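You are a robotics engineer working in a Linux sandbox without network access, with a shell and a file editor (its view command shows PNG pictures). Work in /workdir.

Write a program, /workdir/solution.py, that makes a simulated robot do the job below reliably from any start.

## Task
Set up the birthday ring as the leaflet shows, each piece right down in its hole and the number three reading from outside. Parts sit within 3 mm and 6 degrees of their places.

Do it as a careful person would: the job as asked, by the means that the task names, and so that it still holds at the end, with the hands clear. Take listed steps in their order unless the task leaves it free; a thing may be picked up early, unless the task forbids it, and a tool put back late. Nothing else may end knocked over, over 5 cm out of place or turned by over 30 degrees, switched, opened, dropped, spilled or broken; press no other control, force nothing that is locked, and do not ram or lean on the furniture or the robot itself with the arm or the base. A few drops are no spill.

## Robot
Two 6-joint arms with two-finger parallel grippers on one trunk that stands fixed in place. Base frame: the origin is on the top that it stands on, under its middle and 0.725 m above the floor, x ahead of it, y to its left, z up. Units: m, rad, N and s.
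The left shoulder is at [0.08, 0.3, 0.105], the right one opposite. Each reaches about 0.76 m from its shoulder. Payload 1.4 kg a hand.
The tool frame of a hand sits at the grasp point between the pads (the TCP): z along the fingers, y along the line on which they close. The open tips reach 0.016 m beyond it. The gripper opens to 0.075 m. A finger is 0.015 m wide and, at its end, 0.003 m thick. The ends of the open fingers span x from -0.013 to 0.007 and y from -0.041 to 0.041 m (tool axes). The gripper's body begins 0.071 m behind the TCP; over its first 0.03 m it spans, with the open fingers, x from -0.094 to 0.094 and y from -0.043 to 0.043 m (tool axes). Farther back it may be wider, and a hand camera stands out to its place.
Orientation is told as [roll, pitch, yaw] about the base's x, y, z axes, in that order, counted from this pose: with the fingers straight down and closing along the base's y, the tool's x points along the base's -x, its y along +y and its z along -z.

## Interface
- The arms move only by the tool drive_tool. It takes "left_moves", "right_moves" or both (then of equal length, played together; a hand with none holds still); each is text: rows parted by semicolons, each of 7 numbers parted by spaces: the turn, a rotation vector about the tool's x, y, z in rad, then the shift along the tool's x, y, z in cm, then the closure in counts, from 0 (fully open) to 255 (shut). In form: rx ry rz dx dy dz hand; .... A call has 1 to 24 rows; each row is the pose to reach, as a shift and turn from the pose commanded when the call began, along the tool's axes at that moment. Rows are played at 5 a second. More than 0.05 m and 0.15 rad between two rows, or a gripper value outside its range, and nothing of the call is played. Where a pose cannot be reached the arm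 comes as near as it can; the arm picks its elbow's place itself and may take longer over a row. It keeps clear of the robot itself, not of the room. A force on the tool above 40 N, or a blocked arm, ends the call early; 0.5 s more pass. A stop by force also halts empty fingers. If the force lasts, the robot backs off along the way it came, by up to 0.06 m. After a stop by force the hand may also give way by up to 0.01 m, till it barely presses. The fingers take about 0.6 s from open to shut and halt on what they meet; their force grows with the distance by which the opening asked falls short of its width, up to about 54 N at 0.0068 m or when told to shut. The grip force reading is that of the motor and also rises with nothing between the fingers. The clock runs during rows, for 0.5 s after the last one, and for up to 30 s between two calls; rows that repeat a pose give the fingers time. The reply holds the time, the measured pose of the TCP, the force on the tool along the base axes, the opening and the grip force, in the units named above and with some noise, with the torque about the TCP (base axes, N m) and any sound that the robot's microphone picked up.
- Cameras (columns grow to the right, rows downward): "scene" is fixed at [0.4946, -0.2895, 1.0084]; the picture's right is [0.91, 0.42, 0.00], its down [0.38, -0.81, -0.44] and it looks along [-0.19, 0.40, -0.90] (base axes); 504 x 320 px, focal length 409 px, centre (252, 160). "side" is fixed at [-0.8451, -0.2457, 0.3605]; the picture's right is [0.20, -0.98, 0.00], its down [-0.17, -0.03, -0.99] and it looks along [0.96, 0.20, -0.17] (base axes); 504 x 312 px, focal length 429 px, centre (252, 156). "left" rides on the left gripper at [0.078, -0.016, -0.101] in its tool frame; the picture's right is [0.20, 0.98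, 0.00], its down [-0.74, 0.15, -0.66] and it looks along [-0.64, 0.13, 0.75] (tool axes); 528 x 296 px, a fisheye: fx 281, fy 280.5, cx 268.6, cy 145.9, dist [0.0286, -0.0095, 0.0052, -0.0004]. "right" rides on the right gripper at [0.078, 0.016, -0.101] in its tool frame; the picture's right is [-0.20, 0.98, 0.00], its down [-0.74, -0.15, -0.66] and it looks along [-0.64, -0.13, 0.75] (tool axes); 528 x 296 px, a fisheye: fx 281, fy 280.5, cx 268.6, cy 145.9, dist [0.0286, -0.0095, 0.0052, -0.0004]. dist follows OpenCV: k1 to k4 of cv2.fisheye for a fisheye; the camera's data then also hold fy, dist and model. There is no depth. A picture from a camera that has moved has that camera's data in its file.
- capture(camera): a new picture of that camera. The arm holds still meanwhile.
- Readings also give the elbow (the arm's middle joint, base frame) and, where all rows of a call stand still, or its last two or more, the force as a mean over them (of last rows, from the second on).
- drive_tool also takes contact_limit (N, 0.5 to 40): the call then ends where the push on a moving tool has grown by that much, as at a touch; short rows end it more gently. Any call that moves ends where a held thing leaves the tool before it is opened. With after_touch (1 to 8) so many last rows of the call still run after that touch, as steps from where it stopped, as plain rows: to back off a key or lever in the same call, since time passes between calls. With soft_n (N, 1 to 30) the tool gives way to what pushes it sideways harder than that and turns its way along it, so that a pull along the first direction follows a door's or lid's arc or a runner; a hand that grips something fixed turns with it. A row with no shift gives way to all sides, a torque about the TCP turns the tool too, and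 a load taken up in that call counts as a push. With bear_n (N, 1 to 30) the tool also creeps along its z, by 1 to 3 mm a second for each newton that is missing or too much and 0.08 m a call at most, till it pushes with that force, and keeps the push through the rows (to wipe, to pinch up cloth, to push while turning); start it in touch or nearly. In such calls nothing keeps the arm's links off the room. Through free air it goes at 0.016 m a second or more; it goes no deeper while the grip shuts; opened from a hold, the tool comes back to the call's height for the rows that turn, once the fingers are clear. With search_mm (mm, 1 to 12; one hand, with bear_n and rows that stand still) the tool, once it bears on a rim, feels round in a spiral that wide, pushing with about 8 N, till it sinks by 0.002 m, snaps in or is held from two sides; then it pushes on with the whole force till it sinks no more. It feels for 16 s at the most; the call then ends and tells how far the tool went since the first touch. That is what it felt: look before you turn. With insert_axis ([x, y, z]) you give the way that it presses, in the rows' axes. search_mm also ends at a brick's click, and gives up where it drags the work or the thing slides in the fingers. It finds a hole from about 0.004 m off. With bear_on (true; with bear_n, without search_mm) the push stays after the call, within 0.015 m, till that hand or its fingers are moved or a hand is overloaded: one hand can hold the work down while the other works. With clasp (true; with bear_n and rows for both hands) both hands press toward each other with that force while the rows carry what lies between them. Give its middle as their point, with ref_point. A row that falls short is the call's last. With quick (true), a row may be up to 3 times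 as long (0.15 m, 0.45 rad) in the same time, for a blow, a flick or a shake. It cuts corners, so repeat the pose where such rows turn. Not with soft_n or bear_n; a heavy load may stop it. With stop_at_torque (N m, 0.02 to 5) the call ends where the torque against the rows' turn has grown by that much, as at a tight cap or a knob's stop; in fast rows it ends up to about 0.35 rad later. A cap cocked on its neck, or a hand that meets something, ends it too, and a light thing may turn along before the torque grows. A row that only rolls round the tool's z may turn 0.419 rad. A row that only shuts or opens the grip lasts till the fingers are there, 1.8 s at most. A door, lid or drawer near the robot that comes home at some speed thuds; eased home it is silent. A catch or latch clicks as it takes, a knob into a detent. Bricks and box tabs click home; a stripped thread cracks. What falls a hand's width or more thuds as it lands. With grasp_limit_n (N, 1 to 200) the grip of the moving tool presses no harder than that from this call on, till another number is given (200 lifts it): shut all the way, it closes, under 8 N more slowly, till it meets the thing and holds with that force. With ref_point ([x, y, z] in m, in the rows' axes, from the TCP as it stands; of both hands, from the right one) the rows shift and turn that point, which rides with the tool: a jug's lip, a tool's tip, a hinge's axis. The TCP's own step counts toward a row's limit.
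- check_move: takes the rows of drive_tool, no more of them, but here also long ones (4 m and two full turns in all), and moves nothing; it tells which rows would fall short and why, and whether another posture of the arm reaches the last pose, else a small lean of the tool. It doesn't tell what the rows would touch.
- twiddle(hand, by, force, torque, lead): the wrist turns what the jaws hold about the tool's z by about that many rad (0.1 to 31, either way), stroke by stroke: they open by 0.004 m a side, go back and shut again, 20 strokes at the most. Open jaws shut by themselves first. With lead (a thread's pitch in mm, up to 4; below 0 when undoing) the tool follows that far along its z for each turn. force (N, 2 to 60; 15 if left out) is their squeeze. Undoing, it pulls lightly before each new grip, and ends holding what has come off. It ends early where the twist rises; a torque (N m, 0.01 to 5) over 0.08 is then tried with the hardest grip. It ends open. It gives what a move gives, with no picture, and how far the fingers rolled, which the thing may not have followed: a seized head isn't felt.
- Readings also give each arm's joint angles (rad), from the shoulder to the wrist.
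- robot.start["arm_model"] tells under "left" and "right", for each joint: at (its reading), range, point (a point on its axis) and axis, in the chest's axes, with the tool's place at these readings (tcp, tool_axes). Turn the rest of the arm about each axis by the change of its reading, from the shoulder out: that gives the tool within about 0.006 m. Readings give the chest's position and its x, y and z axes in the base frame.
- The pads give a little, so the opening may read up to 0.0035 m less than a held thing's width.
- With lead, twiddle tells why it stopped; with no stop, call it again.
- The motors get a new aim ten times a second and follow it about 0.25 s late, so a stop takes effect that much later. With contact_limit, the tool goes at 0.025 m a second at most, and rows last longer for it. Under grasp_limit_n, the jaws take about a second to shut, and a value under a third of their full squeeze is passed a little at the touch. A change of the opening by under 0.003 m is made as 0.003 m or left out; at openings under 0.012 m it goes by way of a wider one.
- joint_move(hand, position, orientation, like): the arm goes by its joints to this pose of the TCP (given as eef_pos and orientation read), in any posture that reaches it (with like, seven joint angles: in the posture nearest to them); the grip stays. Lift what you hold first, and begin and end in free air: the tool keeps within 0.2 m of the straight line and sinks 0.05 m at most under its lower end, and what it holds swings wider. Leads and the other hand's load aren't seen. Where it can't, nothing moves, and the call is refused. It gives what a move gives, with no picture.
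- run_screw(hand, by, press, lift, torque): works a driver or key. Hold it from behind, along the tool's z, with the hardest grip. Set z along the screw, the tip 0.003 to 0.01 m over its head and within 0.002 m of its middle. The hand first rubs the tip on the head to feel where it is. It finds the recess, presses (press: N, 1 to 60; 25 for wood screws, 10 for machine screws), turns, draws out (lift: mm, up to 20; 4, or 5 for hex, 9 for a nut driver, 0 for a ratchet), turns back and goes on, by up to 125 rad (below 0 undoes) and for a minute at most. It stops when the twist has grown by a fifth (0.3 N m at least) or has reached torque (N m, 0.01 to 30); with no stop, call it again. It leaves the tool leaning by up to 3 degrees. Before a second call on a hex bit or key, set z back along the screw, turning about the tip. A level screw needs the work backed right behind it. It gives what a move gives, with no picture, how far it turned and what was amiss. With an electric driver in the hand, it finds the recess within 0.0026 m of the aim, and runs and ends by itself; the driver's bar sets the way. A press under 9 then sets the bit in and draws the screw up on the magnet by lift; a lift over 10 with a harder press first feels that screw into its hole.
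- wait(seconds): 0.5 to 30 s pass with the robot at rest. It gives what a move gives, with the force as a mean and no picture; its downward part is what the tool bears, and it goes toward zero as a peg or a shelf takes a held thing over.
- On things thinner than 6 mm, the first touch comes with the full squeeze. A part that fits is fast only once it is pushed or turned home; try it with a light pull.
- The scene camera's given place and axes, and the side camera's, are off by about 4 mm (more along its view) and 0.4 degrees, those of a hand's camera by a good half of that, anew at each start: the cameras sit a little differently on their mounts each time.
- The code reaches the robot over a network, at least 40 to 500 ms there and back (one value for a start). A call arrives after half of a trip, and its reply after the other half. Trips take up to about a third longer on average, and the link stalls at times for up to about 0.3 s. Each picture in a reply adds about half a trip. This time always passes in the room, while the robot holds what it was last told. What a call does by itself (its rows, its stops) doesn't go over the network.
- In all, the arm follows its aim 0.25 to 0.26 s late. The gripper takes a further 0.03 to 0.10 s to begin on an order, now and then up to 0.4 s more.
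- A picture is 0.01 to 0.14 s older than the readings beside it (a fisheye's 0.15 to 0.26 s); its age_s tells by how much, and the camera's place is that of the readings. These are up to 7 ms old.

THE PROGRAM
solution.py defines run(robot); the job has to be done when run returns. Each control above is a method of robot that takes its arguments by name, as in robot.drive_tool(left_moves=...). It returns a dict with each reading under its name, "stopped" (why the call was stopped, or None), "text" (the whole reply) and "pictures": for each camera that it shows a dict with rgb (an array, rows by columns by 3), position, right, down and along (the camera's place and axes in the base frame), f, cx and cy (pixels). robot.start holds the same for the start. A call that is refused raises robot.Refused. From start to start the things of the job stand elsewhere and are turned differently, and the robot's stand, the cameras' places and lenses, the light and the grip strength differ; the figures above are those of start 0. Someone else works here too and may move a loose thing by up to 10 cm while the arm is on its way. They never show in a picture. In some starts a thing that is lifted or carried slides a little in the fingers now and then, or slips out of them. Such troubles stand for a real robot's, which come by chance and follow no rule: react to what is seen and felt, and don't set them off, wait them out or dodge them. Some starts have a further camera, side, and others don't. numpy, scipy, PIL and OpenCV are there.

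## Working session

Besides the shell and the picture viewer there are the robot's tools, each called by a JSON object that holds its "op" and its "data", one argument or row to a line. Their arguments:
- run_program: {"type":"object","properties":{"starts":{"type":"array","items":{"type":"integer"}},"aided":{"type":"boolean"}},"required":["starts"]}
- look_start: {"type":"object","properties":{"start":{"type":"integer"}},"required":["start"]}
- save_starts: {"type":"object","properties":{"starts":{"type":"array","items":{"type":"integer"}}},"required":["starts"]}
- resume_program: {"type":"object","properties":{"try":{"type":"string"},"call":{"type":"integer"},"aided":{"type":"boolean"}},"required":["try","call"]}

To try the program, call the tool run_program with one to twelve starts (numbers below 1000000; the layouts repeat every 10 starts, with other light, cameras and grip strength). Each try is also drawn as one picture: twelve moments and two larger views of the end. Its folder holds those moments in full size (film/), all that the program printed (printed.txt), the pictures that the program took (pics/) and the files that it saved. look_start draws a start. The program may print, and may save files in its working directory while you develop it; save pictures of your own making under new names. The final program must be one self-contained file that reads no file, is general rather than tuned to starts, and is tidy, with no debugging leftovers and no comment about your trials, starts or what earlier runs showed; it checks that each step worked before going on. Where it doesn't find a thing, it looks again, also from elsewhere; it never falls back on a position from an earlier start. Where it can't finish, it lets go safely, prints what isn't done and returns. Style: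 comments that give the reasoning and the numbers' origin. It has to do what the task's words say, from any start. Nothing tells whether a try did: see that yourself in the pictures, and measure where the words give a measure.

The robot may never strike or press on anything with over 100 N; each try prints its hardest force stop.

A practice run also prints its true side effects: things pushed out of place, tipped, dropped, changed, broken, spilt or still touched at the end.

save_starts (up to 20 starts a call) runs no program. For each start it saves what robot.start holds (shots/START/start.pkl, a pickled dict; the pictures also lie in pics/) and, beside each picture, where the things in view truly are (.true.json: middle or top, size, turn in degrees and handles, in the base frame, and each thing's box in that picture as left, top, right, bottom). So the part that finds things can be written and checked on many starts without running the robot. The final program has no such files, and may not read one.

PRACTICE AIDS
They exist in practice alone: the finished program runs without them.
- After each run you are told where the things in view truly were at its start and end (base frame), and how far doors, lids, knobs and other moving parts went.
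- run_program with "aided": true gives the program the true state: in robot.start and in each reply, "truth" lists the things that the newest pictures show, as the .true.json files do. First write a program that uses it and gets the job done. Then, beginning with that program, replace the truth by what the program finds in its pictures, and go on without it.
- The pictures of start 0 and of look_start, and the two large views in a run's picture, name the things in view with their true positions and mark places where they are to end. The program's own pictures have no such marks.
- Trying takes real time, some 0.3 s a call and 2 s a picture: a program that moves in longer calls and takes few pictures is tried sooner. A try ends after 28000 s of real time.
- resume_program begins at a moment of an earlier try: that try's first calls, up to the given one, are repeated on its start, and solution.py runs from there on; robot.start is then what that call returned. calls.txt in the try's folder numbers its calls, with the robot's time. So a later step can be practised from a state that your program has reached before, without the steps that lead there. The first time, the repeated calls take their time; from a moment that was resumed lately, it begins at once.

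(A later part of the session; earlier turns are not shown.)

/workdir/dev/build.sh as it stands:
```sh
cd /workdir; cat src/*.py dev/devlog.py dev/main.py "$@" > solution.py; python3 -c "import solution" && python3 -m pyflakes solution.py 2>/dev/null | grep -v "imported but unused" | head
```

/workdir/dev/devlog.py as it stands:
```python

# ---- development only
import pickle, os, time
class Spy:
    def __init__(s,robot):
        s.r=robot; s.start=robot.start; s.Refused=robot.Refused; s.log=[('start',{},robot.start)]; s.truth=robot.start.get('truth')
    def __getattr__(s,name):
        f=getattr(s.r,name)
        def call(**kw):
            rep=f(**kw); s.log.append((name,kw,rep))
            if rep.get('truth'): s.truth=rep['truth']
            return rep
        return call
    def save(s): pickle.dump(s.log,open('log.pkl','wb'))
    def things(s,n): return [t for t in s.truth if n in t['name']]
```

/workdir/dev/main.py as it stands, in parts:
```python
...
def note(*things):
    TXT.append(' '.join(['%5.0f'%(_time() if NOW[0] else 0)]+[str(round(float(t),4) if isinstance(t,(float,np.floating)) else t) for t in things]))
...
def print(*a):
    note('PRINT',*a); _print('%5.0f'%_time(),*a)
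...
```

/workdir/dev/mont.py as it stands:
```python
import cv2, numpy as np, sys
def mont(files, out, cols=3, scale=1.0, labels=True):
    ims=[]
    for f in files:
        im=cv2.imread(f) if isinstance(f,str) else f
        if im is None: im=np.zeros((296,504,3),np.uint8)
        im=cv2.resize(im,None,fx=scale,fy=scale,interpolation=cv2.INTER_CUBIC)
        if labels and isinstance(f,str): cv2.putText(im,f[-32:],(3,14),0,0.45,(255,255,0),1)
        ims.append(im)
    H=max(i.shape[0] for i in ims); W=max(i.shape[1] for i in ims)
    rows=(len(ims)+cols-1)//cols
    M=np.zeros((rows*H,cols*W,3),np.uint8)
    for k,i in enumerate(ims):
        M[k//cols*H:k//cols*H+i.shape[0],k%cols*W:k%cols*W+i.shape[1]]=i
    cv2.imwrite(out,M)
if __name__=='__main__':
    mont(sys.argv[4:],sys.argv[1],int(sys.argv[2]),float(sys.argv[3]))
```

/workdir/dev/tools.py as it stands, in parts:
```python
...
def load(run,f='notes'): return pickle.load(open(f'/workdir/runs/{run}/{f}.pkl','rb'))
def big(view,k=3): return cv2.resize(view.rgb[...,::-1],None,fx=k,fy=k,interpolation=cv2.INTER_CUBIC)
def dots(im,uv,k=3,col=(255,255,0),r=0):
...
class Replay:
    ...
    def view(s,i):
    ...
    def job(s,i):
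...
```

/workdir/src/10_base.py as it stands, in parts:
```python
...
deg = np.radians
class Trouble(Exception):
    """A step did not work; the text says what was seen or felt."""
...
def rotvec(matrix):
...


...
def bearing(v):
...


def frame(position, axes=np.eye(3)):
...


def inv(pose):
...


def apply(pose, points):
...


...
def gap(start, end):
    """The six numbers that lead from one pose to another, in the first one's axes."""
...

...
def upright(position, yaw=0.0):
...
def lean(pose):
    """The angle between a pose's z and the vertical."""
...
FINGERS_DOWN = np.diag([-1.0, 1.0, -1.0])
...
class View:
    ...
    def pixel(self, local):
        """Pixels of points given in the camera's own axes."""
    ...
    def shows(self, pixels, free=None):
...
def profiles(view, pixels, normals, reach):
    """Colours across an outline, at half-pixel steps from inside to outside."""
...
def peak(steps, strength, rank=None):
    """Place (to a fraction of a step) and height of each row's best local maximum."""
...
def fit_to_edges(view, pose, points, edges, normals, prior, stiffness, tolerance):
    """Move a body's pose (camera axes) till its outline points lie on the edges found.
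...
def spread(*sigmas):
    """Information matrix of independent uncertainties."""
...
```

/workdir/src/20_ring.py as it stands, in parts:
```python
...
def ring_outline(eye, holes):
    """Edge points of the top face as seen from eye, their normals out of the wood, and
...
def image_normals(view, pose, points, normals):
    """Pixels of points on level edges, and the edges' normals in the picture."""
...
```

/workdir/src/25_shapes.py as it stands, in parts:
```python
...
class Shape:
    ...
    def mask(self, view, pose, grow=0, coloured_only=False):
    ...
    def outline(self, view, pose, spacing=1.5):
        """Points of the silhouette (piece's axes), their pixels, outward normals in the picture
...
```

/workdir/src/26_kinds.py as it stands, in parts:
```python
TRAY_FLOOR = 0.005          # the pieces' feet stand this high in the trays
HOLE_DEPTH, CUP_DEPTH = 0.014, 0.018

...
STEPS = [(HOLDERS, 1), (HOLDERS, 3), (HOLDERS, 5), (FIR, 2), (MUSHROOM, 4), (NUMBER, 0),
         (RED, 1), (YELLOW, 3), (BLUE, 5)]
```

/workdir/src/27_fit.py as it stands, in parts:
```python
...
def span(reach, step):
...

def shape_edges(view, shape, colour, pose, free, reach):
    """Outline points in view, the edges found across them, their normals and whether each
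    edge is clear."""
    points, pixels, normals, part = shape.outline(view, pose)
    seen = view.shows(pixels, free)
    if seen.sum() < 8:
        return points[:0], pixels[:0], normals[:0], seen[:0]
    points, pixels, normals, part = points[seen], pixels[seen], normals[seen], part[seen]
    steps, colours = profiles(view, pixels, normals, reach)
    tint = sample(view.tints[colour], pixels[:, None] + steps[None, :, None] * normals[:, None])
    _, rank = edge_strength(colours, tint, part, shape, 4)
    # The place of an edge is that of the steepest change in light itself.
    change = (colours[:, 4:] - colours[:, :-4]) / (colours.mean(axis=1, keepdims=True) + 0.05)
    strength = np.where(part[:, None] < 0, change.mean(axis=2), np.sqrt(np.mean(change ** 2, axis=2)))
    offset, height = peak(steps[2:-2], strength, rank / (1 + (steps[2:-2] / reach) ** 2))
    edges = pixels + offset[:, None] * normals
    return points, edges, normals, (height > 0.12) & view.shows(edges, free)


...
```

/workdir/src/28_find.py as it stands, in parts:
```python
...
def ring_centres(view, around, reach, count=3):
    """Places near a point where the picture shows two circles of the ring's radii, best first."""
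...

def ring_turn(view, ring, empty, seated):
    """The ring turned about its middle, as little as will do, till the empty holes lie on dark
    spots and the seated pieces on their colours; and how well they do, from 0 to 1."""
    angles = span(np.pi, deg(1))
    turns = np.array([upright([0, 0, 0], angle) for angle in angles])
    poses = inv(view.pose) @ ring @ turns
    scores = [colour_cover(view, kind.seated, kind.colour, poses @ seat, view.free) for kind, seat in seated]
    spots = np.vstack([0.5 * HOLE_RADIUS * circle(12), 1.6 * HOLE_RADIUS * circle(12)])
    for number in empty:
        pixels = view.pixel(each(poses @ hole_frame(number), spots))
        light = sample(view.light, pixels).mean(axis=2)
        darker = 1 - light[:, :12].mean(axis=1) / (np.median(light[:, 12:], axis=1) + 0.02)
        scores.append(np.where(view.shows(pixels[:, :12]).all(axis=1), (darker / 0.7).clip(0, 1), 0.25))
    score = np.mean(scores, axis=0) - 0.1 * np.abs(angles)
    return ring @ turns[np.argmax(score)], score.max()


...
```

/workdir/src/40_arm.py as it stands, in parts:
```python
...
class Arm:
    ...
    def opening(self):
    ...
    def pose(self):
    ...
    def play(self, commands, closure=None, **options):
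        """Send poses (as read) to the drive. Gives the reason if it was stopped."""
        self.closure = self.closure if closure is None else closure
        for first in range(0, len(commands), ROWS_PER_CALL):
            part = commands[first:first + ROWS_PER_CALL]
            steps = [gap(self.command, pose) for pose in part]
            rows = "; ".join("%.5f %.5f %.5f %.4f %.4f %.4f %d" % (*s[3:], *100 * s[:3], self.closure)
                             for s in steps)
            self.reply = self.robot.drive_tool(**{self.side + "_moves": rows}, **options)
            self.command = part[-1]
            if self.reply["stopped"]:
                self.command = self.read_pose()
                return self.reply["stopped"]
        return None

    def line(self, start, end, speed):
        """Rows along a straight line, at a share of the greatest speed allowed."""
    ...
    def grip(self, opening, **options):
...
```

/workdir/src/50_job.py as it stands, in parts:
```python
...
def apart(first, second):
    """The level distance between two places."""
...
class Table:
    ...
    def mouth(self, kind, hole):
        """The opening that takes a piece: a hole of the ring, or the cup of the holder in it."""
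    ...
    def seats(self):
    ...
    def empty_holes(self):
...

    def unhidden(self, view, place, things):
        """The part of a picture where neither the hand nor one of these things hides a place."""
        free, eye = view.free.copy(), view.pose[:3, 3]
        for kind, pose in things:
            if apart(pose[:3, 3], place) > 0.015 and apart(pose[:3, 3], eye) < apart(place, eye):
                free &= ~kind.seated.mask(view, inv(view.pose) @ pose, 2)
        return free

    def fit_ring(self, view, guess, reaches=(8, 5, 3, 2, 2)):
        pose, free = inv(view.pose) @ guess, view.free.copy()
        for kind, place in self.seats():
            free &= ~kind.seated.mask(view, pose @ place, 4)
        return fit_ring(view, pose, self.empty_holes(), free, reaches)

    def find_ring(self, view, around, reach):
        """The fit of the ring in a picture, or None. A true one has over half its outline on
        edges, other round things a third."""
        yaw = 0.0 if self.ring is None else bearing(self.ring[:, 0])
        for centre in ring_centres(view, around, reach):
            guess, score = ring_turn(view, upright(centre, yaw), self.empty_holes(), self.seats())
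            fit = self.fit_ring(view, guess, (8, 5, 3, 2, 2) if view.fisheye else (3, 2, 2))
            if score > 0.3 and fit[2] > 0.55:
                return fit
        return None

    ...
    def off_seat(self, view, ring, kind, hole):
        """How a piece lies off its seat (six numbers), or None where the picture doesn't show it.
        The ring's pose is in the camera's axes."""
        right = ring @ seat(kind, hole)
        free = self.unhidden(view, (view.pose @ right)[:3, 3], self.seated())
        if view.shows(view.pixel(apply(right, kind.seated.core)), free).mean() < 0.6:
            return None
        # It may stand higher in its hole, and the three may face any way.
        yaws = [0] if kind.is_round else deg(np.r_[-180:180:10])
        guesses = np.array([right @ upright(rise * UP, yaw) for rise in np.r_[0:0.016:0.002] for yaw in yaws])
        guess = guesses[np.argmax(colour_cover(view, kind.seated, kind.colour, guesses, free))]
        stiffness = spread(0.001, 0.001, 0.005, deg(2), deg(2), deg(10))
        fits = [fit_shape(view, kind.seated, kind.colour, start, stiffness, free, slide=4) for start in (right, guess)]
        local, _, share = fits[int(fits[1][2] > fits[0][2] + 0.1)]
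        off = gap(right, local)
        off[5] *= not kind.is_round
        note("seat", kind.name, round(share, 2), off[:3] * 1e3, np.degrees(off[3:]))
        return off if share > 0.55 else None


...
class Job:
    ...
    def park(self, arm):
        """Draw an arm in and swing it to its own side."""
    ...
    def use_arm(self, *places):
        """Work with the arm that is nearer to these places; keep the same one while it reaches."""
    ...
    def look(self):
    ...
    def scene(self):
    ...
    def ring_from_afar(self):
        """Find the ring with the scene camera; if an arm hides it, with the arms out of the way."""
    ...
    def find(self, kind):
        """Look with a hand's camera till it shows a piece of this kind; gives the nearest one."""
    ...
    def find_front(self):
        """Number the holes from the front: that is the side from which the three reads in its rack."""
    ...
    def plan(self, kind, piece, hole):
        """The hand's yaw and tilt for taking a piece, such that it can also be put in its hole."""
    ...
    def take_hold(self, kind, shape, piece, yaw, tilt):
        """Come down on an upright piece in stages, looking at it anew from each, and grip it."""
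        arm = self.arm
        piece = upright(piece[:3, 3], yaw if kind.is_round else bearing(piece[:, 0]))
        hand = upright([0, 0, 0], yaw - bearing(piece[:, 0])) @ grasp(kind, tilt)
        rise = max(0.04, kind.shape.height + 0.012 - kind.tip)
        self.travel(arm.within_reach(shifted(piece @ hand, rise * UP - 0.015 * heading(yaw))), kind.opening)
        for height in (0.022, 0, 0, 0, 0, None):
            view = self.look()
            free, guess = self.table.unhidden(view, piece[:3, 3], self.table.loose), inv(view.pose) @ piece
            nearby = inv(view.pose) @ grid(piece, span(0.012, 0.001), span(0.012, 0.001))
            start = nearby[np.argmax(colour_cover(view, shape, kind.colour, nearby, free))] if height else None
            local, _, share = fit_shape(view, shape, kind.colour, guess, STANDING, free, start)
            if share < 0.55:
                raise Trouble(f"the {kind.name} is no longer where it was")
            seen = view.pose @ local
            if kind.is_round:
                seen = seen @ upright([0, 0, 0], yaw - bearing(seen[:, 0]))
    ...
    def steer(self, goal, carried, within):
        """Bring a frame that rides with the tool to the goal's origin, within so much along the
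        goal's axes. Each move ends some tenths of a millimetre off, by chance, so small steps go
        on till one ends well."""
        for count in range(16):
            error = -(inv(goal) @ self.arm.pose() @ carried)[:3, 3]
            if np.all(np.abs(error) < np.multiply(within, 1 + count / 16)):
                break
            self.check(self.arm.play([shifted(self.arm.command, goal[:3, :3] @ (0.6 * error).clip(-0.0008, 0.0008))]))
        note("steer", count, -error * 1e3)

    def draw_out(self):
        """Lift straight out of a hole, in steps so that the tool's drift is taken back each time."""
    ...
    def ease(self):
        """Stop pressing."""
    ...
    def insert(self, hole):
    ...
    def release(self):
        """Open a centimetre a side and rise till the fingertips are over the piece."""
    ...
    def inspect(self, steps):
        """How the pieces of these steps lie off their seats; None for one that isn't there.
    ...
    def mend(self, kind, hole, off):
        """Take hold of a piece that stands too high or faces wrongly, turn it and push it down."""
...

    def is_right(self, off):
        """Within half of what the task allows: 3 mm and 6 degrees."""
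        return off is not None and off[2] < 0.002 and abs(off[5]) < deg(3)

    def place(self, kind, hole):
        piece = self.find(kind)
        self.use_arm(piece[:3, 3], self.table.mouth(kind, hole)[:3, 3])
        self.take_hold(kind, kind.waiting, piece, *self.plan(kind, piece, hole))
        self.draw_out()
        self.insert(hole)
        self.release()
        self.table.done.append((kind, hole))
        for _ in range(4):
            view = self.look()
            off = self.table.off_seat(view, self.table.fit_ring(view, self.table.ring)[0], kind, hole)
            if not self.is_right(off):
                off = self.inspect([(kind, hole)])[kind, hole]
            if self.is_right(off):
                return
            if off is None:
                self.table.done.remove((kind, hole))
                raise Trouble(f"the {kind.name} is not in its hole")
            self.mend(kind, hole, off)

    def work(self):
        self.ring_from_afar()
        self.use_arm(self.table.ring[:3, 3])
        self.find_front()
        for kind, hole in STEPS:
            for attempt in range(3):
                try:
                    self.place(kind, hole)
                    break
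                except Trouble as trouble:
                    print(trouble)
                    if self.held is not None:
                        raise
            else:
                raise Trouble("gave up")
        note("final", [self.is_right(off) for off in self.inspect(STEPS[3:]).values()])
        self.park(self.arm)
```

```bash
cd /workdir && cat > /tmp/a.py <<'E'
exec(open('dev/tools.py').read())
R=Replay('013_start4'); R1=Replay('013_start1')
i1=[i for i,n in enumerate(R1.notes) if n['tag']=='view_ring' and n['kind']=='yellow candle'][0]
ims=[]
for r,i in ((R,18),(R1,i1)):
    v=r.view(i); J=r.job(i); T=J.table; im=big(v,2)
    for c in ring_centres(v,T.ring[:3,3],0.13):
        g,s=ring_turn(v,upright(c,bearing(T.ring[:,0])),T.empty_holes(),T.seats()); f=T.fit_ring(v,g)
        print(c,T.ring[:3,3],s,f[2],gap(T.ring,g),gap(T.ring,v.pose@f[0]))
        pts,_,_=ring_outline(inv(f[0])[:3,3],T.empty_holes()); dots(im,v.pixel(apply(f[0],pts)),2,r=1); break
    f=T.fit_ring(v,T.ring); print('direct',f[2],gap(T.ring,v.pose@f[0])*1e3)
    ims.append(im)
mont(ims,'v/a.png',1)
E
python3 /tmp/a.py
```

```text
[ 0.28 -0.21  0.  ] [ 0.28 -0.21 -0.  ] 0.75701508028428 0.9125 [ 0.   -0.    0.   -0.   -0.    1.08] [-0.   -0.    0.   -0.   -0.    1.05]
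direct 0.9763513513513513 [-0.06 -1.23  1.1  -2.01 -1.1   1.09]
[0.31 0.13 0.  ] [0.31 0.13 0.  ] 0.6990597983687027 0.6597222222222222 [ 0.   -0.   -0.   -0.01 -0.01 -0.02] [-0.   -0.   -0.   -0.03 -0.03 -0.02]
direct 0.6597222222222222 [ -2.88  -1.58  -2.41 -29.56 -27.5    0.05]
```

View /workdir/v/a.png

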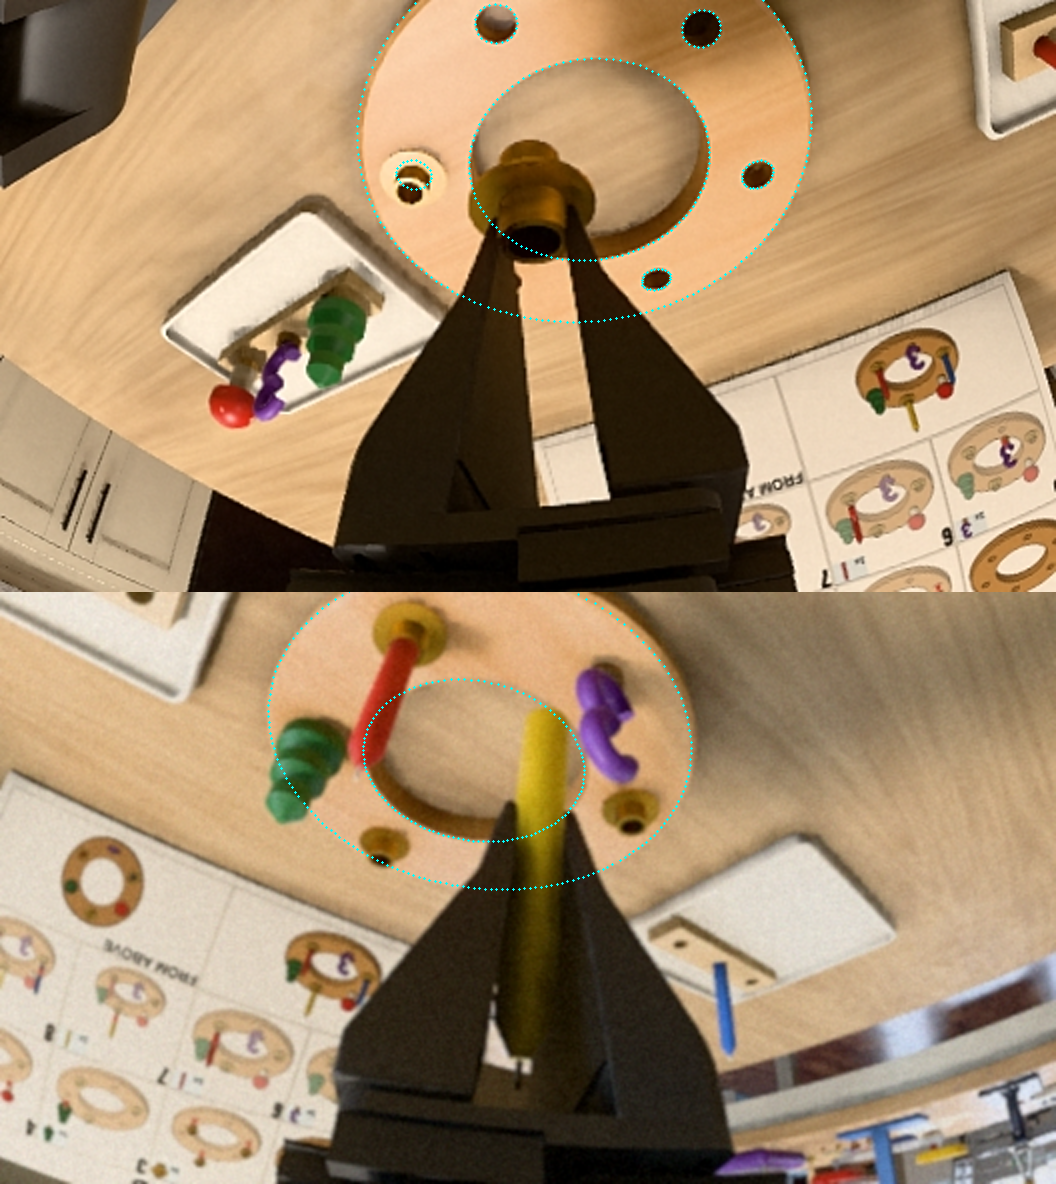

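```bash
cd /workdir && python3 - <<'E'
def sub(p,a,b,n=1):
    s=open(p).read(); assert s.count(a)>=1,(p,a); open(p,'w').write(s.replace(a,b) if n==0 else s.replace(a,b,n))
sub('src/26_kinds.py','0.014, 0.018','0.014, 0.0235')
# ring edges apart from the fit
s=open('src/20_ring.py').read()
i=s.index('def fit_ring(')
s=s[:i]+'''def ring_edges(view, pose, holes, free, reach):
    """Outline points in view, the edges found across them, their normals and whether each
    edge is clear."""
    points, normals, in_hole = ring_outline(inv(pose)[:3, 3], holes)
    pixels, across = image_normals(view, pose, points, normals)
    seen = view.shows(pixels, free)
    if seen.sum() < 8:
        return points[:0], pixels[:0], across[:0], seen[:0]
    points, pixels, across, in_hole = points[seen], pixels[seen], across[seen], in_hole[seen]
    steps, colours = profiles(view, pixels, across, reach)
    change = (colours[:, 4:] - colours[:, :-4]) / (colours.mean(axis=1, keepdims=True) + 0.05)
    # Holes are darker than the wood. The rims may be as bright as the table, but are redder.
    darker, redder = -change.mean(axis=2), change[..., 2] - change[..., 0]
    offset, strength = peak(steps[2:-2], np.where(in_hole[:, None], darker, np.hypot(darker, 2 * redder)))
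    edges = pixels + offset[:, None] * across
    return points, edges, across, (strength > 0.12) & view.shows(edges, free)
'''
open('src/20_ring.py','w').write(s)
sub('src/50_job.py','''    def fit_ring(self, view, guess, reaches=(8, 5, 3, 2, 2)):
        pose, free = inv(view.pose) @ guess, view.free.copy()
        for kind, place in self.seats():
            free &= ~kind.seated.mask(view, pose @ place, 4)
        return fit_ring(view, pose, self.empty_holes(), free, reaches)
''','''    def fit_ring(self, view, guess):
        """The ring's pose in the camera's axes, its information, and the share of the outline in
        view that lies on edges. The pale rims are faint in places, so the figures and holders
        count as part of the ring; the candles don't, for they may lean."""
        prior = pose = inv(view.pose) @ guess
        seated = [(kind, guess @ place) for kind, place in self.seats()]
        free = self.unhidden(view, seated)
        pieces = [(kind, place, self.unhidden(view, seated, apply(guess, place[:3, 3])))
                  for kind, place in self.seats() if not kind.is_candle]
        for reach in (8, 5, 3, 2, 2) if view.fisheye else (3, 2, 2):
            outlines = [ring_edges(view, pose, self.empty_holes(), free, reach)]
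            for kind, place, in_view in pieces:
                points, *rest = shape_edges(view, kind.seated, kind.colour, pose @ place, in_view, reach, spacing=3)
                outlines.append((apply(place, points), *rest))
            points, edges, normals, found = (np.concatenate(part) for part in zip(*outlines))
            if found.sum() < 40:
                return prior, np.zeros((6, 6)), 0.0
            pose, information, miss = fit_to_edges(view, pose, points[found], edges[found], normals[found],
                                                   prior, spread(*[0.02] * 3, *[0.06] * 3), max(0.3, reach / 5))
        return pose, information, np.sum(np.abs(miss) < 0.8) / len(points)
''')
sub('src/50_job.py','''    def unhidden(self, view, place, things):
        """The part of a picture where neither the hand nor one of these things hides a place."""
        free, eye = view.free.copy(), view.pose[:3, 3]
        for kind, pose in things:
            if apart(pose[:3, 3], place) > 0.015 and apart(pose[:3, 3], eye) < apart(place, eye):
                free &= ~kind.seated.mask(view, inv(view.pose) @ pose, 2)
        return free
''','''    def unhidden(self, view, things, place=None):
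        """The part of a picture that neither the hand nor these things hide; with a place, only
        those that stand before it count."""
        free, eye = view.free.copy(), view.pose[:3, 3]
        for kind, pose in things:
            if place is None or (apart(pose[:3, 3], eye) < apart(place, eye) and apart(pose[:3, 3], place) > 0.015):
                free &= ~kind.seated.mask(view, inv(view.pose) @ pose, 3)
        return free
''')
sub('src/50_job.py','self.unhidden(view, (view.pose @ right)[:3, 3], self.seated())','self.unhidden(view, self.seated(), (view.pose @ right)[:3, 3])')
sub('src/50_job.py','self.table.unhidden(view, piece[:3, 3], self.table.loose)','self.table.unhidden(view, self.table.loose, piece[:3, 3])')
sub('src/50_job.py','''            guess, score = ring_turn(view, upright(centre, yaw), self.empty_holes(), self.seats())
            fit = self.fit_ring(view, guess, (8, 5, 3, 2, 2) if view.fisheye else (3, 2, 2))
''','''            # The holes keep their numbers unless the ring has been moved and its pieces say otherwise.
            moved = self.done and apart(centre, self.ring[:3, 3]) > 0.02
            guess, score = ring_turn(view, upright(centre, yaw), np.pi if moved else np.pi / 6,
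                                     self.empty_holes(), self.seats())
            fit = self.fit_ring(view, guess)
''')
sub('src/28_find.py','def ring_turn(view, ring, empty, seated):','def ring_turn(view, ring, reach, empty, seated):')
sub('src/28_find.py','angles = span(np.pi, deg(1))','angles = span(reach, deg(1))')
sub('src/28_find.py','- 0.1 * np.abs(angles)','- 0.15 * np.abs(angles)')
sub('src/27_fit.py','def shape_edges(view, shape, colour, pose, free, reach):','def shape_edges(view, shape, colour, pose, free, reach, spacing=1.5):')
sub('src/27_fit.py','points, pixels, normals, part = shape.outline(view, pose)\n','points, pixels, normals, part = shape.outline(view, pose, spacing)\n')
E
cat > /tmp/a.py <<'E'
exec(open('dev/tools.py').read())
import time
for run in ['013_start1','013_start0','013_start2']:
  R=Replay(run); print(run)
  for i,n in enumerate(R.notes):
    if n['tag'] in('view_ring','hover','place') and len(n['done'])>=6:
        v=R.view(i); T=R.job(i).table; t=time.time()
        f=T.find_ring(v,T.ring[:3,3],0.13) if n['tag']=='view_ring' else T.fit_ring(v,T.ring)
        r=v.pose@f[0]; print(i,n['tag'],len(n['done']),round(f[2],2),r[:3,3]*1e3,np.degrees(rotvec(upright([0,0,0],-bearing(r[:,0]))[:3,:3]@r[:3,:3]))[:2],round(np.degrees(bearing(r[:,0])),1),round(time.time()-t,2))
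E
python3 /tmp/a.py
```

```text
013_start1
52 place 6 0.78 [302.61 127.86   0.61] [ 0.46 -0.19] 129.8 0.06
57 view_ring 6 0.87 [305.7  128.06   0.43] [0.11 0.  ] 130.0 0.09
58 hover 6 0.77 [304.4  126.38   1.48] [0.42 0.16] 130.0 0.07
59 hover 6 0.79 [305.18 127.01   1.27] [0.4  0.23] 130.2 0.07
60 place 7 0.8 [304.21 128.02   1.49] [ 0.18 -0.11] 130.0 0.07
66 view_ring 7 0.81 [306.14 127.63   0.53] [0.13 0.05] 130.0 0.09
67 hover 7 0.78 [302.69 122.88  -0.32] [0.03 0.61] 131.8 0.13
68 hover 7 0.8 [301.82 121.23  -0.23] [-0.05  0.66] 131.5 0.19
69 place 8 0.68 [300.38 121.75  -1.23] [1.18 1.4 ] 130.5 0.16
70 view_ring 8 0.76 [305.95 127.16   0.41] [ 0.2  -0.11] 131.5 0.09
75 view_ring 8 0.78 [306.53 127.3    0.3 ] [-0.01 -0.35] 131.5 0.09
76 hover 8 0.77 [308.54 124.25   0.45] [0.56 0.27] 131.4 0.08
77 hover 8 0.77 [307.23 122.33   0.83] [0.7  0.17] 131.2 0.08
78 place 9 0.76 [305.99 122.96   0.1 ] [ 0.4  -0.04] 131.1 0.07
79 view_ring 9 0.75 [306.42 125.88   0.22] [-0.04  0.01] 131.2 0.09
80 view_ring 9 0.78 [305.63 125.99   0.52] [ 0.14 -0.04] 131.1 0.09
013_start0
56 place 6 0.89 [321.94  98.89   0.29] [ 0.52 -0.09] 141.1 0.07
57 view_ring 6 0.88 [324.49 102.33   0.31] [-0.05 -0.22] 141.3 0.1
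61 place 6 0.85 [321.27 101.97  -0.15] [ 0.09 -0.5 ] 141.0 0.06
62 view_ring 6 0.89 [323.61 100.91   0.33] [ 0.18 -0.23] 141.1 0.09
67 view_ring 6 0.91 [324.26 100.79  -0.02] [ 0.17 -0.17] 141.3 0.08
68 hover 6 0.86 [325.29  99.73   1.46] [0.3  0.04] 141.3 0.07
69 hover 6 0.86 [325.99 100.35   1.47] [0.25 0.  ] 141.5 0.06
70 hover 6 0.89 [325.28 100.13   1.65] [ 0.38 -0.09] 141.4 0.07
71 hover 6 0.87 [325.49  99.65   1.15] [ 0.5  -0.06] 141.4 0.06
72 place 7 0.87 [324.48 100.07   2.23] [ 0.25 -0.08] 141.2 0.07
77 view_ring 7 0.9 [325.   102.57  -0.2 ] [ 0.06 -0.29] 141.4 0.1
78 hover 7 0.91 [326.47 100.73   0.75] [-0.23  0.43] 142.0 0.15
79 hover 7 0.94 [327.63 100.48   1.1 ] [-0.13  0.59] 141.9 0.14
80 place 8 0.72 [324.29 101.82   1.56] [-1.21  0.08] 142.6 0.16
86 view_ring 8 0.88 [325.32 102.16   0.15] [ 0.01 -0.2 ] 141.4 0.09
87 hover 8 0.87 [326.31 102.98  -0.48] [-0.31 -0.3 ] 141.7 0.07
88 hover 8 0.83 [325.12 102.29  -1.08] [-0.38 -0.36] 141.5 0.07
89 place 9 0.83 [323.6  102.82   0.07] [-0.13 -0.02] 141.0 0.07
90 view_ring 9 0.83 [324.49 101.95   0.29] [ 0.07 -0.22] 141.2 0.1
013_start2
57 place 6 0.83 [264.57  80.08   0.89] [0.51 0.13] 134.1 0.07
63 view_ring 6 0.87 [265.08  79.46   0.21] [-0.03  0.  ] 133.8 0.09
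64 hover 6 0.79 [266.41  79.04   1.26] [0.29 0.21] 134.5 0.08
65 hover 6 0.78 [266.71  78.68   1.28] [0.33 0.28] 134.6 0.08
66 place 7 0.82 [264.76  79.99   2.07] [ 0.39 -0.03] 133.9 0.07
67 view_ring 7 0.77 [266.12  81.5    0.2 ] [ 0.01 -0.14] 134.0 0.1
72 view_ring 7 0.85 [265.99  80.57   0.33] [-0.08 -0.06] 134.0 0.1
73 hover 7 0.82 [266.04  77.82   1.11] [0.11 0.55] 134.8 0.23
74 hover 7 0.86 [265.13  77.09   0.69] [0.24 0.59] 134.5 0.15
75 place 8 0.73 [263.68  79.08   2.84] [-1.23  0.27] 135.8 0.11
80 view_ring 8 0.85 [265.91  80.34   0.25] [-0.1  -0.01] 134.1 0.09
81 hover 8 0.79 [266.83  79.52  -1.12] [-0.1  -0.29] 134.5 0.07
82 hover 8 0.74 [266.64  78.98  -1.18] [-0.22 -0.29] 134.4 0.08
83 place 9 0.75 [264.23  80.97  -1.08] [ 0.01 -0.38] 134.1 0.06
84 view_ring 9 0.73 [265.14  79.71  -0.04] [ 0.03 -0.08] 134.0 0.09
85 view_ring 9 0.84 [264.32  80.92   0.59] [ 0.03 -0.21] 133.8 0.09
```

```bash
cd /workdir && cat > /tmp/a.py <<'E'
exec(open('dev/tools.py').read())
for run in ['013_start1','013_start0','013_start2']:
  R=Replay(run); print(run)
  i=[i for i,n in enumerate(R.notes) if n['tag']=='hover' and n['kind']=='number three'][-1]
  a,b=R.notes[i]['call'],R.notes[i+1]['call']
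  for c in range(a+1,b):
    r=R.log[c][2]
    ax=Rotation.from_euler("xyz",r['left_orientation']).as_matrix()@FINGERS_DOWN
    p=frame(r['left_eef_pos'],ax)@R.notes[i]['held']
    print(c,len(R.log[c][1]['left_moves'].split(';')),p[:3,3]*1e3,round(np.degrees(bearing(p[:,0])),1),round(np.degrees(lean(p)),1),np.degrees(r['left_joint angles'])[[0,4,5,6]],r['left_gripper_width'],r['left_wrist_torque'])
E
python3 /tmp/a.py
```

```text
013_start1
224 1 [251.16 190.79  22.83] -137.8 12.4 [ 45.72  64.69  91.39 -93.79] 0.0096 [0.03, 0.07, 0.03]
225 1 [251.76 189.89  23.33] -137.8 12.4 [ 45.78  64.69  91.39 -93.79] 0.0096 [-0.02, 0.04, 0.03]
226 4 [252.01 189.95  17.57] -137.8 13.0 [ 46.41  63.2   92.02 -92.99] 0.0096 [-0.02, 0.08, -0.05]
227 12 [250.3  189.48  15.51] -137.7 13.6 [ 47.38  62.62  92.59 -92.07] 0.0096 [0.05, -0.06, -0.05]
228 12 [250.83 190.36  11.27] -137.4 0.7 [  33.69   66.52   79.93 -105.6 ] 0.0096 [0.04, -0.04, 0.03]
229 9 [250.43 190.8    4.45] -138.6 0.3 [  33.17   65.37   79.53 -107.37] 0.0096 [-0.13, 0.19, -0.15]
230 2 [250.28 191.1    4.95] -138.3 0.4 [  33.     65.37   79.41 -107.2 ] 0.0096 [-0.13, 0.12, 0.01]
231 3 [250.08 191.     5.05] -138.5 0.4 [  33.12   65.49   79.41 -107.31] 0.0296 [0.0, -0.02, 0.07]
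232 5 [250.07 191.52  17.85] -138.6 0.4 [  32.89   68.58   79.41 -107.6 ] 0.0296 [-0.04, -0.03, 0.02]
233 4 [249.95 190.43  56.85] -138.8 0.3 [  33.17   77.81   79.41 -107.6 ] 0.0296 [-0.06, -0.02, -0.04]
013_start0
235 1 [246.74 160.62  22.01] -131.2 12.2 [ 50.31  67.21  90.58 -81.59] 0.0095 [0.05, -0.05, 0.05]
236 1 [246.59 159.    20.51] -131.5 12.2 [ 50.59  66.98  90.58 -81.59] 0.0095 [0.09, -0.02, 0.0]
237 4 [246.94 158.37  16.09] -131.3 12.1 [ 50.71  65.49  90.7  -81.42] 0.0095 [0.03, -0.04, -0.08]
238 12 [245.11 156.87  14.63] -131.6 12.9 [ 51.8   65.37  91.21 -80.62] 0.0095 [0.07, -0.01, -0.03]
239 12 [243.96 154.99   9.03] -130.0 2.6 [ 39.99  65.37  78.21 -91.67] 0.0095 [0.06, -0.07, 0.05]
240 9 [243.65 155.43   3.13] -131.1 2.5 [ 39.59  63.88  77.81 -93.11] 0.0095 [-0.02, 0.0, -0.06]
241 2 [243.38 154.73   3.93] -131.1 2.6 [ 39.82  64.23  77.81 -92.99] 0.0095 [-0.01, 0.0, 0.04]
242 3 [243.24 155.03   3.73] -131.0 2.7 [ 39.82  64.23  77.81 -92.99] 0.0295 [0.04, -0.01, -0.01]
243 5 [243.01 155.16  17.13] -131.0 2.6 [ 39.71  67.38  77.81 -93.11] 0.0295 [-0.04, -0.04, 0.04]
244 4 [245.19 153.3   56.22] -131.2 2.5 [ 39.82  76.32  77.81 -93.11] 0.0295 [-0.05, -0.05, -0.02]
013_start2
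236 1 [197.63 147.81  23.  ] -137.1 12.8 [  39.19   72.08   68.18 -100.38] 0.0096 [-0.04, 0.11, 0.0]
237 1 [197.73 146.88  22.88] -137.2 12.7 [  39.3    71.91   68.18 -100.32] 0.0096 [-0.06, 0.09, -0.06]
238 1 [198.4  146.5   22.18] -137.1 12.7 [  39.3    71.62   68.18 -100.32] 0.0096 [-0.04, 0.06, 0.02]
239 4 [198.16 146.19  17.7 ] -137.0 12.8 [  39.3    70.59   68.01 -100.32] 0.0096 [0.03, -0.03, -0.08]
240 12 [199.79 147.68  14.34] -136.7 13.6 [  38.1    70.3    67.61 -101.3 ] 0.0096 [-0.06, 0.02, 0.01]
241 12 [202.7  147.75  10.23] -137.9 2.0 [ 52.08  65.37  80.79 -86.92] 0.0096 [0.05, 0.07, -0.05]
242 9 [201.96 149.34   5.05] -138.1 2.2 [ 52.43  64.11  81.07 -86.8 ] 0.0096 [-0.39, 0.27, -0.17]
243 2 [203.   148.77   7.34] -137.6 1.9 [ 52.2   64.4   81.07 -86.69] 0.0096 [-0.3, 0.16, 0.03]
244 3 [201.19 151.02   4.96] -137.7 2.3 [ 52.2   64.29  81.07 -86.69] 0.0296 [0.01, 0.02, 0.05]
245 5 [203.25 147.99  18.84] -138.0 2.1 [ 52.31  67.38  81.07 -86.8 ] 0.0296 [-0.02, 0.0, 0.06]
246 4 [202.26 150.64  58.44] -138.0 2.0 [ 52.08  76.6   81.07 -86.97] 0.0296 [-0.08, -0.01, -0.06]
```

```bash
cd /workdir && python3 - <<'E'
def sub(p,a,b,n=1):
    s=open(p).read(); assert s.count(a)>=1,(p,a); open(p,'w').write(s.replace(a,b) if n==0 else s.replace(a,b,n))
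sub('src/40_arm.py','''        self.closure = self.closure if closure is None else closure
        for first''','''        self.closure = self.closure if closure is None else closure
        commands = [row for start, end in zip([self.command] + commands, commands) for row in self.line(start, end, 1)]
        for first''')
sub('src/40_arm.py','''            self.command = part[-1]
''','''            self.command = part[-1]
            note("heard", self.reply["text"]) if "ound" in self.reply["text"] or "heard" in self.reply["text"] else None
''')
sub('src/50_job.py','''            if np.all(np.abs(error) < np.multiply(within, 1 + count / 16)):
                break
''','''            if np.all(np.abs(error) < np.multiply(within, 1 + count / 16)):
                break
            if np.linalg.norm(error) > 0.012 - 0.0005 * count:
                raise Trouble("something holds the hand back")
''')
s=open('src/50_job.py').read()
i=s.index('    def is_right(self')
s=s[:i]+'''    def is_right(self, off):
        """Well within what the task allows: 3 mm and 6 degrees."""
        return off is not None and off[2] < 0.002 and abs(off[5]) < deg(3.5)

    def settle(self, kind, hole, off):
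        """See to it that a piece is right down and faces rightly, starting from a first sight of it."""
        for _ in range(4):
            if not self.is_right(off):
                off = self.inspect([(kind, hole)])[kind, hole]
            if self.is_right(off):
                return
            if off is None:
                self.table.done.remove((kind, hole))
                raise Trouble(f"the {kind.name} is not in its hole")
            self.mend(kind, hole, off)
            off = None

    def place(self, kind, hole):
        if self.held is None:
            piece = self.find(kind)
            self.use_arm(piece[:3, 3], self.table.mouth(kind, hole)[:3, 3])
            self.take_hold(kind, kind.waiting, piece, *self.plan(kind, piece, hole))
            self.draw_out()
        self.insert(hole)
        self.release()
        self.table.done.append((kind, hole))
        view = self.look()
        self.settle(kind, hole, self.table.off_seat(view, self.table.fit_ring(view, self.table.ring)[0], kind, hole))

    def recover(self):
        """After trouble: stop pressing, rise, and open the hand if the piece has left it."""
        self.ease()
        if self.arm.pose()[2, 3] < 0.1:
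            self.draw_out()
        if self.held is not None and self.arm.opening() < self.kind.width / 2:
            self.kind = self.held = None
            self.arm.grip(0.04)

    def work(self):
        self.ring_from_afar()
        self.use_arm(self.table.ring[:3, 3])
        self.find_front()
        for kind, hole in STEPS:
            for attempt in range(4):
                try:
                    self.place(kind, hole)
                    break
                except Trouble as trouble:
                    print(trouble)
                    self.scene()
                    self.recover()
            else:
                raise Trouble("gave up")
        note("final", [bool(self.is_right(off)) for off in self.inspect(STEPS[3:]).values()])
        self.park(self.arm)
'''
open('src/50_job.py','w').write(s)
E
python3 - <<'E'
import pickle
L=pickle.load(open('/workdir/runs/013_start1/log.pkl','rb')); print(L[30][2]['text']); print(L[30][2].keys())
L=pickle.load(open('/workdir/runs/007_start1/log.pkl','rb'))
ks=set()
for l in L:
    ks|=set(l[2].keys())
    for ln in l[2].get('text','').split('\n'):
        if 'ound' in ln or 'hud' in ln: print(ln[:200])
print(ks)
E
sh dev/build.sh
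```

```text
time: 48.3
left_eef_pos: [0.265, 0.1715, 0.1533]
left_orientation: [-0.005, -0.101, -0.565]
left_ft_force: [-0.3, 0.7, 2.1]
left_mean force: [-0.23, -0.55, 1.59]
left_wrist_torque: [0.01, 0.0, 0.01]
left_gripper_width: 0.0152
left_finger_force: 54.4
left_joint angles: [0.557, -0.035, 0.0, 1.737, 1.339, 1.564, -0.009]
left_elbow: [0.0691, 0.294, 0.3691]
right_eef_pos: [0.3802, -0.407, 0.1305]
right_orientation: [0.003, -0.009, -0.009]
right_ft_force: [0.3, -0.3, -0.4]
right_mean force: [0.06, 0.36, -0.13]
right_wrist_torque: [0.03, -0.04, 0.02]
right_gripper_width: 0.0751
right_finger_force: 0.1
right_joint angles: [-0.29, 0.417, 0.0, 1.295, 1.422, 1.566, -0.281]
right_elbow: [0.1819, -0.3362, 0.3459]
left joints allow a turn about the tool's z of: [2.094, -2.094]
chest position: [0.0001, 0.0001, 0.1051]
chest axes: [[1.0, 0.0, 0.0], [0.0, 1.0, 0.0], [0.0, 0.0, 1.0]]
dict_keys(['stopped', 'text', 'time', 'left_eef_pos', 'left_orientation', 'left_ft_force', 'left_mean force', 'left_wrist_torque', 'left_gripper_width', 'left_finger_force', 'left_joint angles', 'left_elbow', 'right_eef_pos', 'right_orientation', 'right_ft_force', 'right_mean force', 'right_wrist_torque', 'right_gripper_width', 'right_finger_force', 'right_joint angles', 'right_elbow', "left joints allow a turn about the tool's z of", 'chest position', 'chest axes', 'pictures'])
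{'right_mean force', 'pictures', 'right_ft_force', 'right_gripper_width', 'right_wrist_torque', 'text', 'left_ft_force', 'right_orientation', 'left_gripper_width', 'left_finger_force', 'time', 'stopped', "left joints allow a turn about the tool's z of", 'arm_model', 'right_eef_pos', 'the left tool went since the first touch', 'left_mean force', 'stopped in row 2 (left hand)', 'right_elbow', 'chest position', 'right_finger_force', 'left_orientation', 'left_wrist_torque', 'truth', 'taken', 'left_elbow', 'left_eef_pos', 'right_joint angles', 'left_joint angles', 'chest axes'}
```

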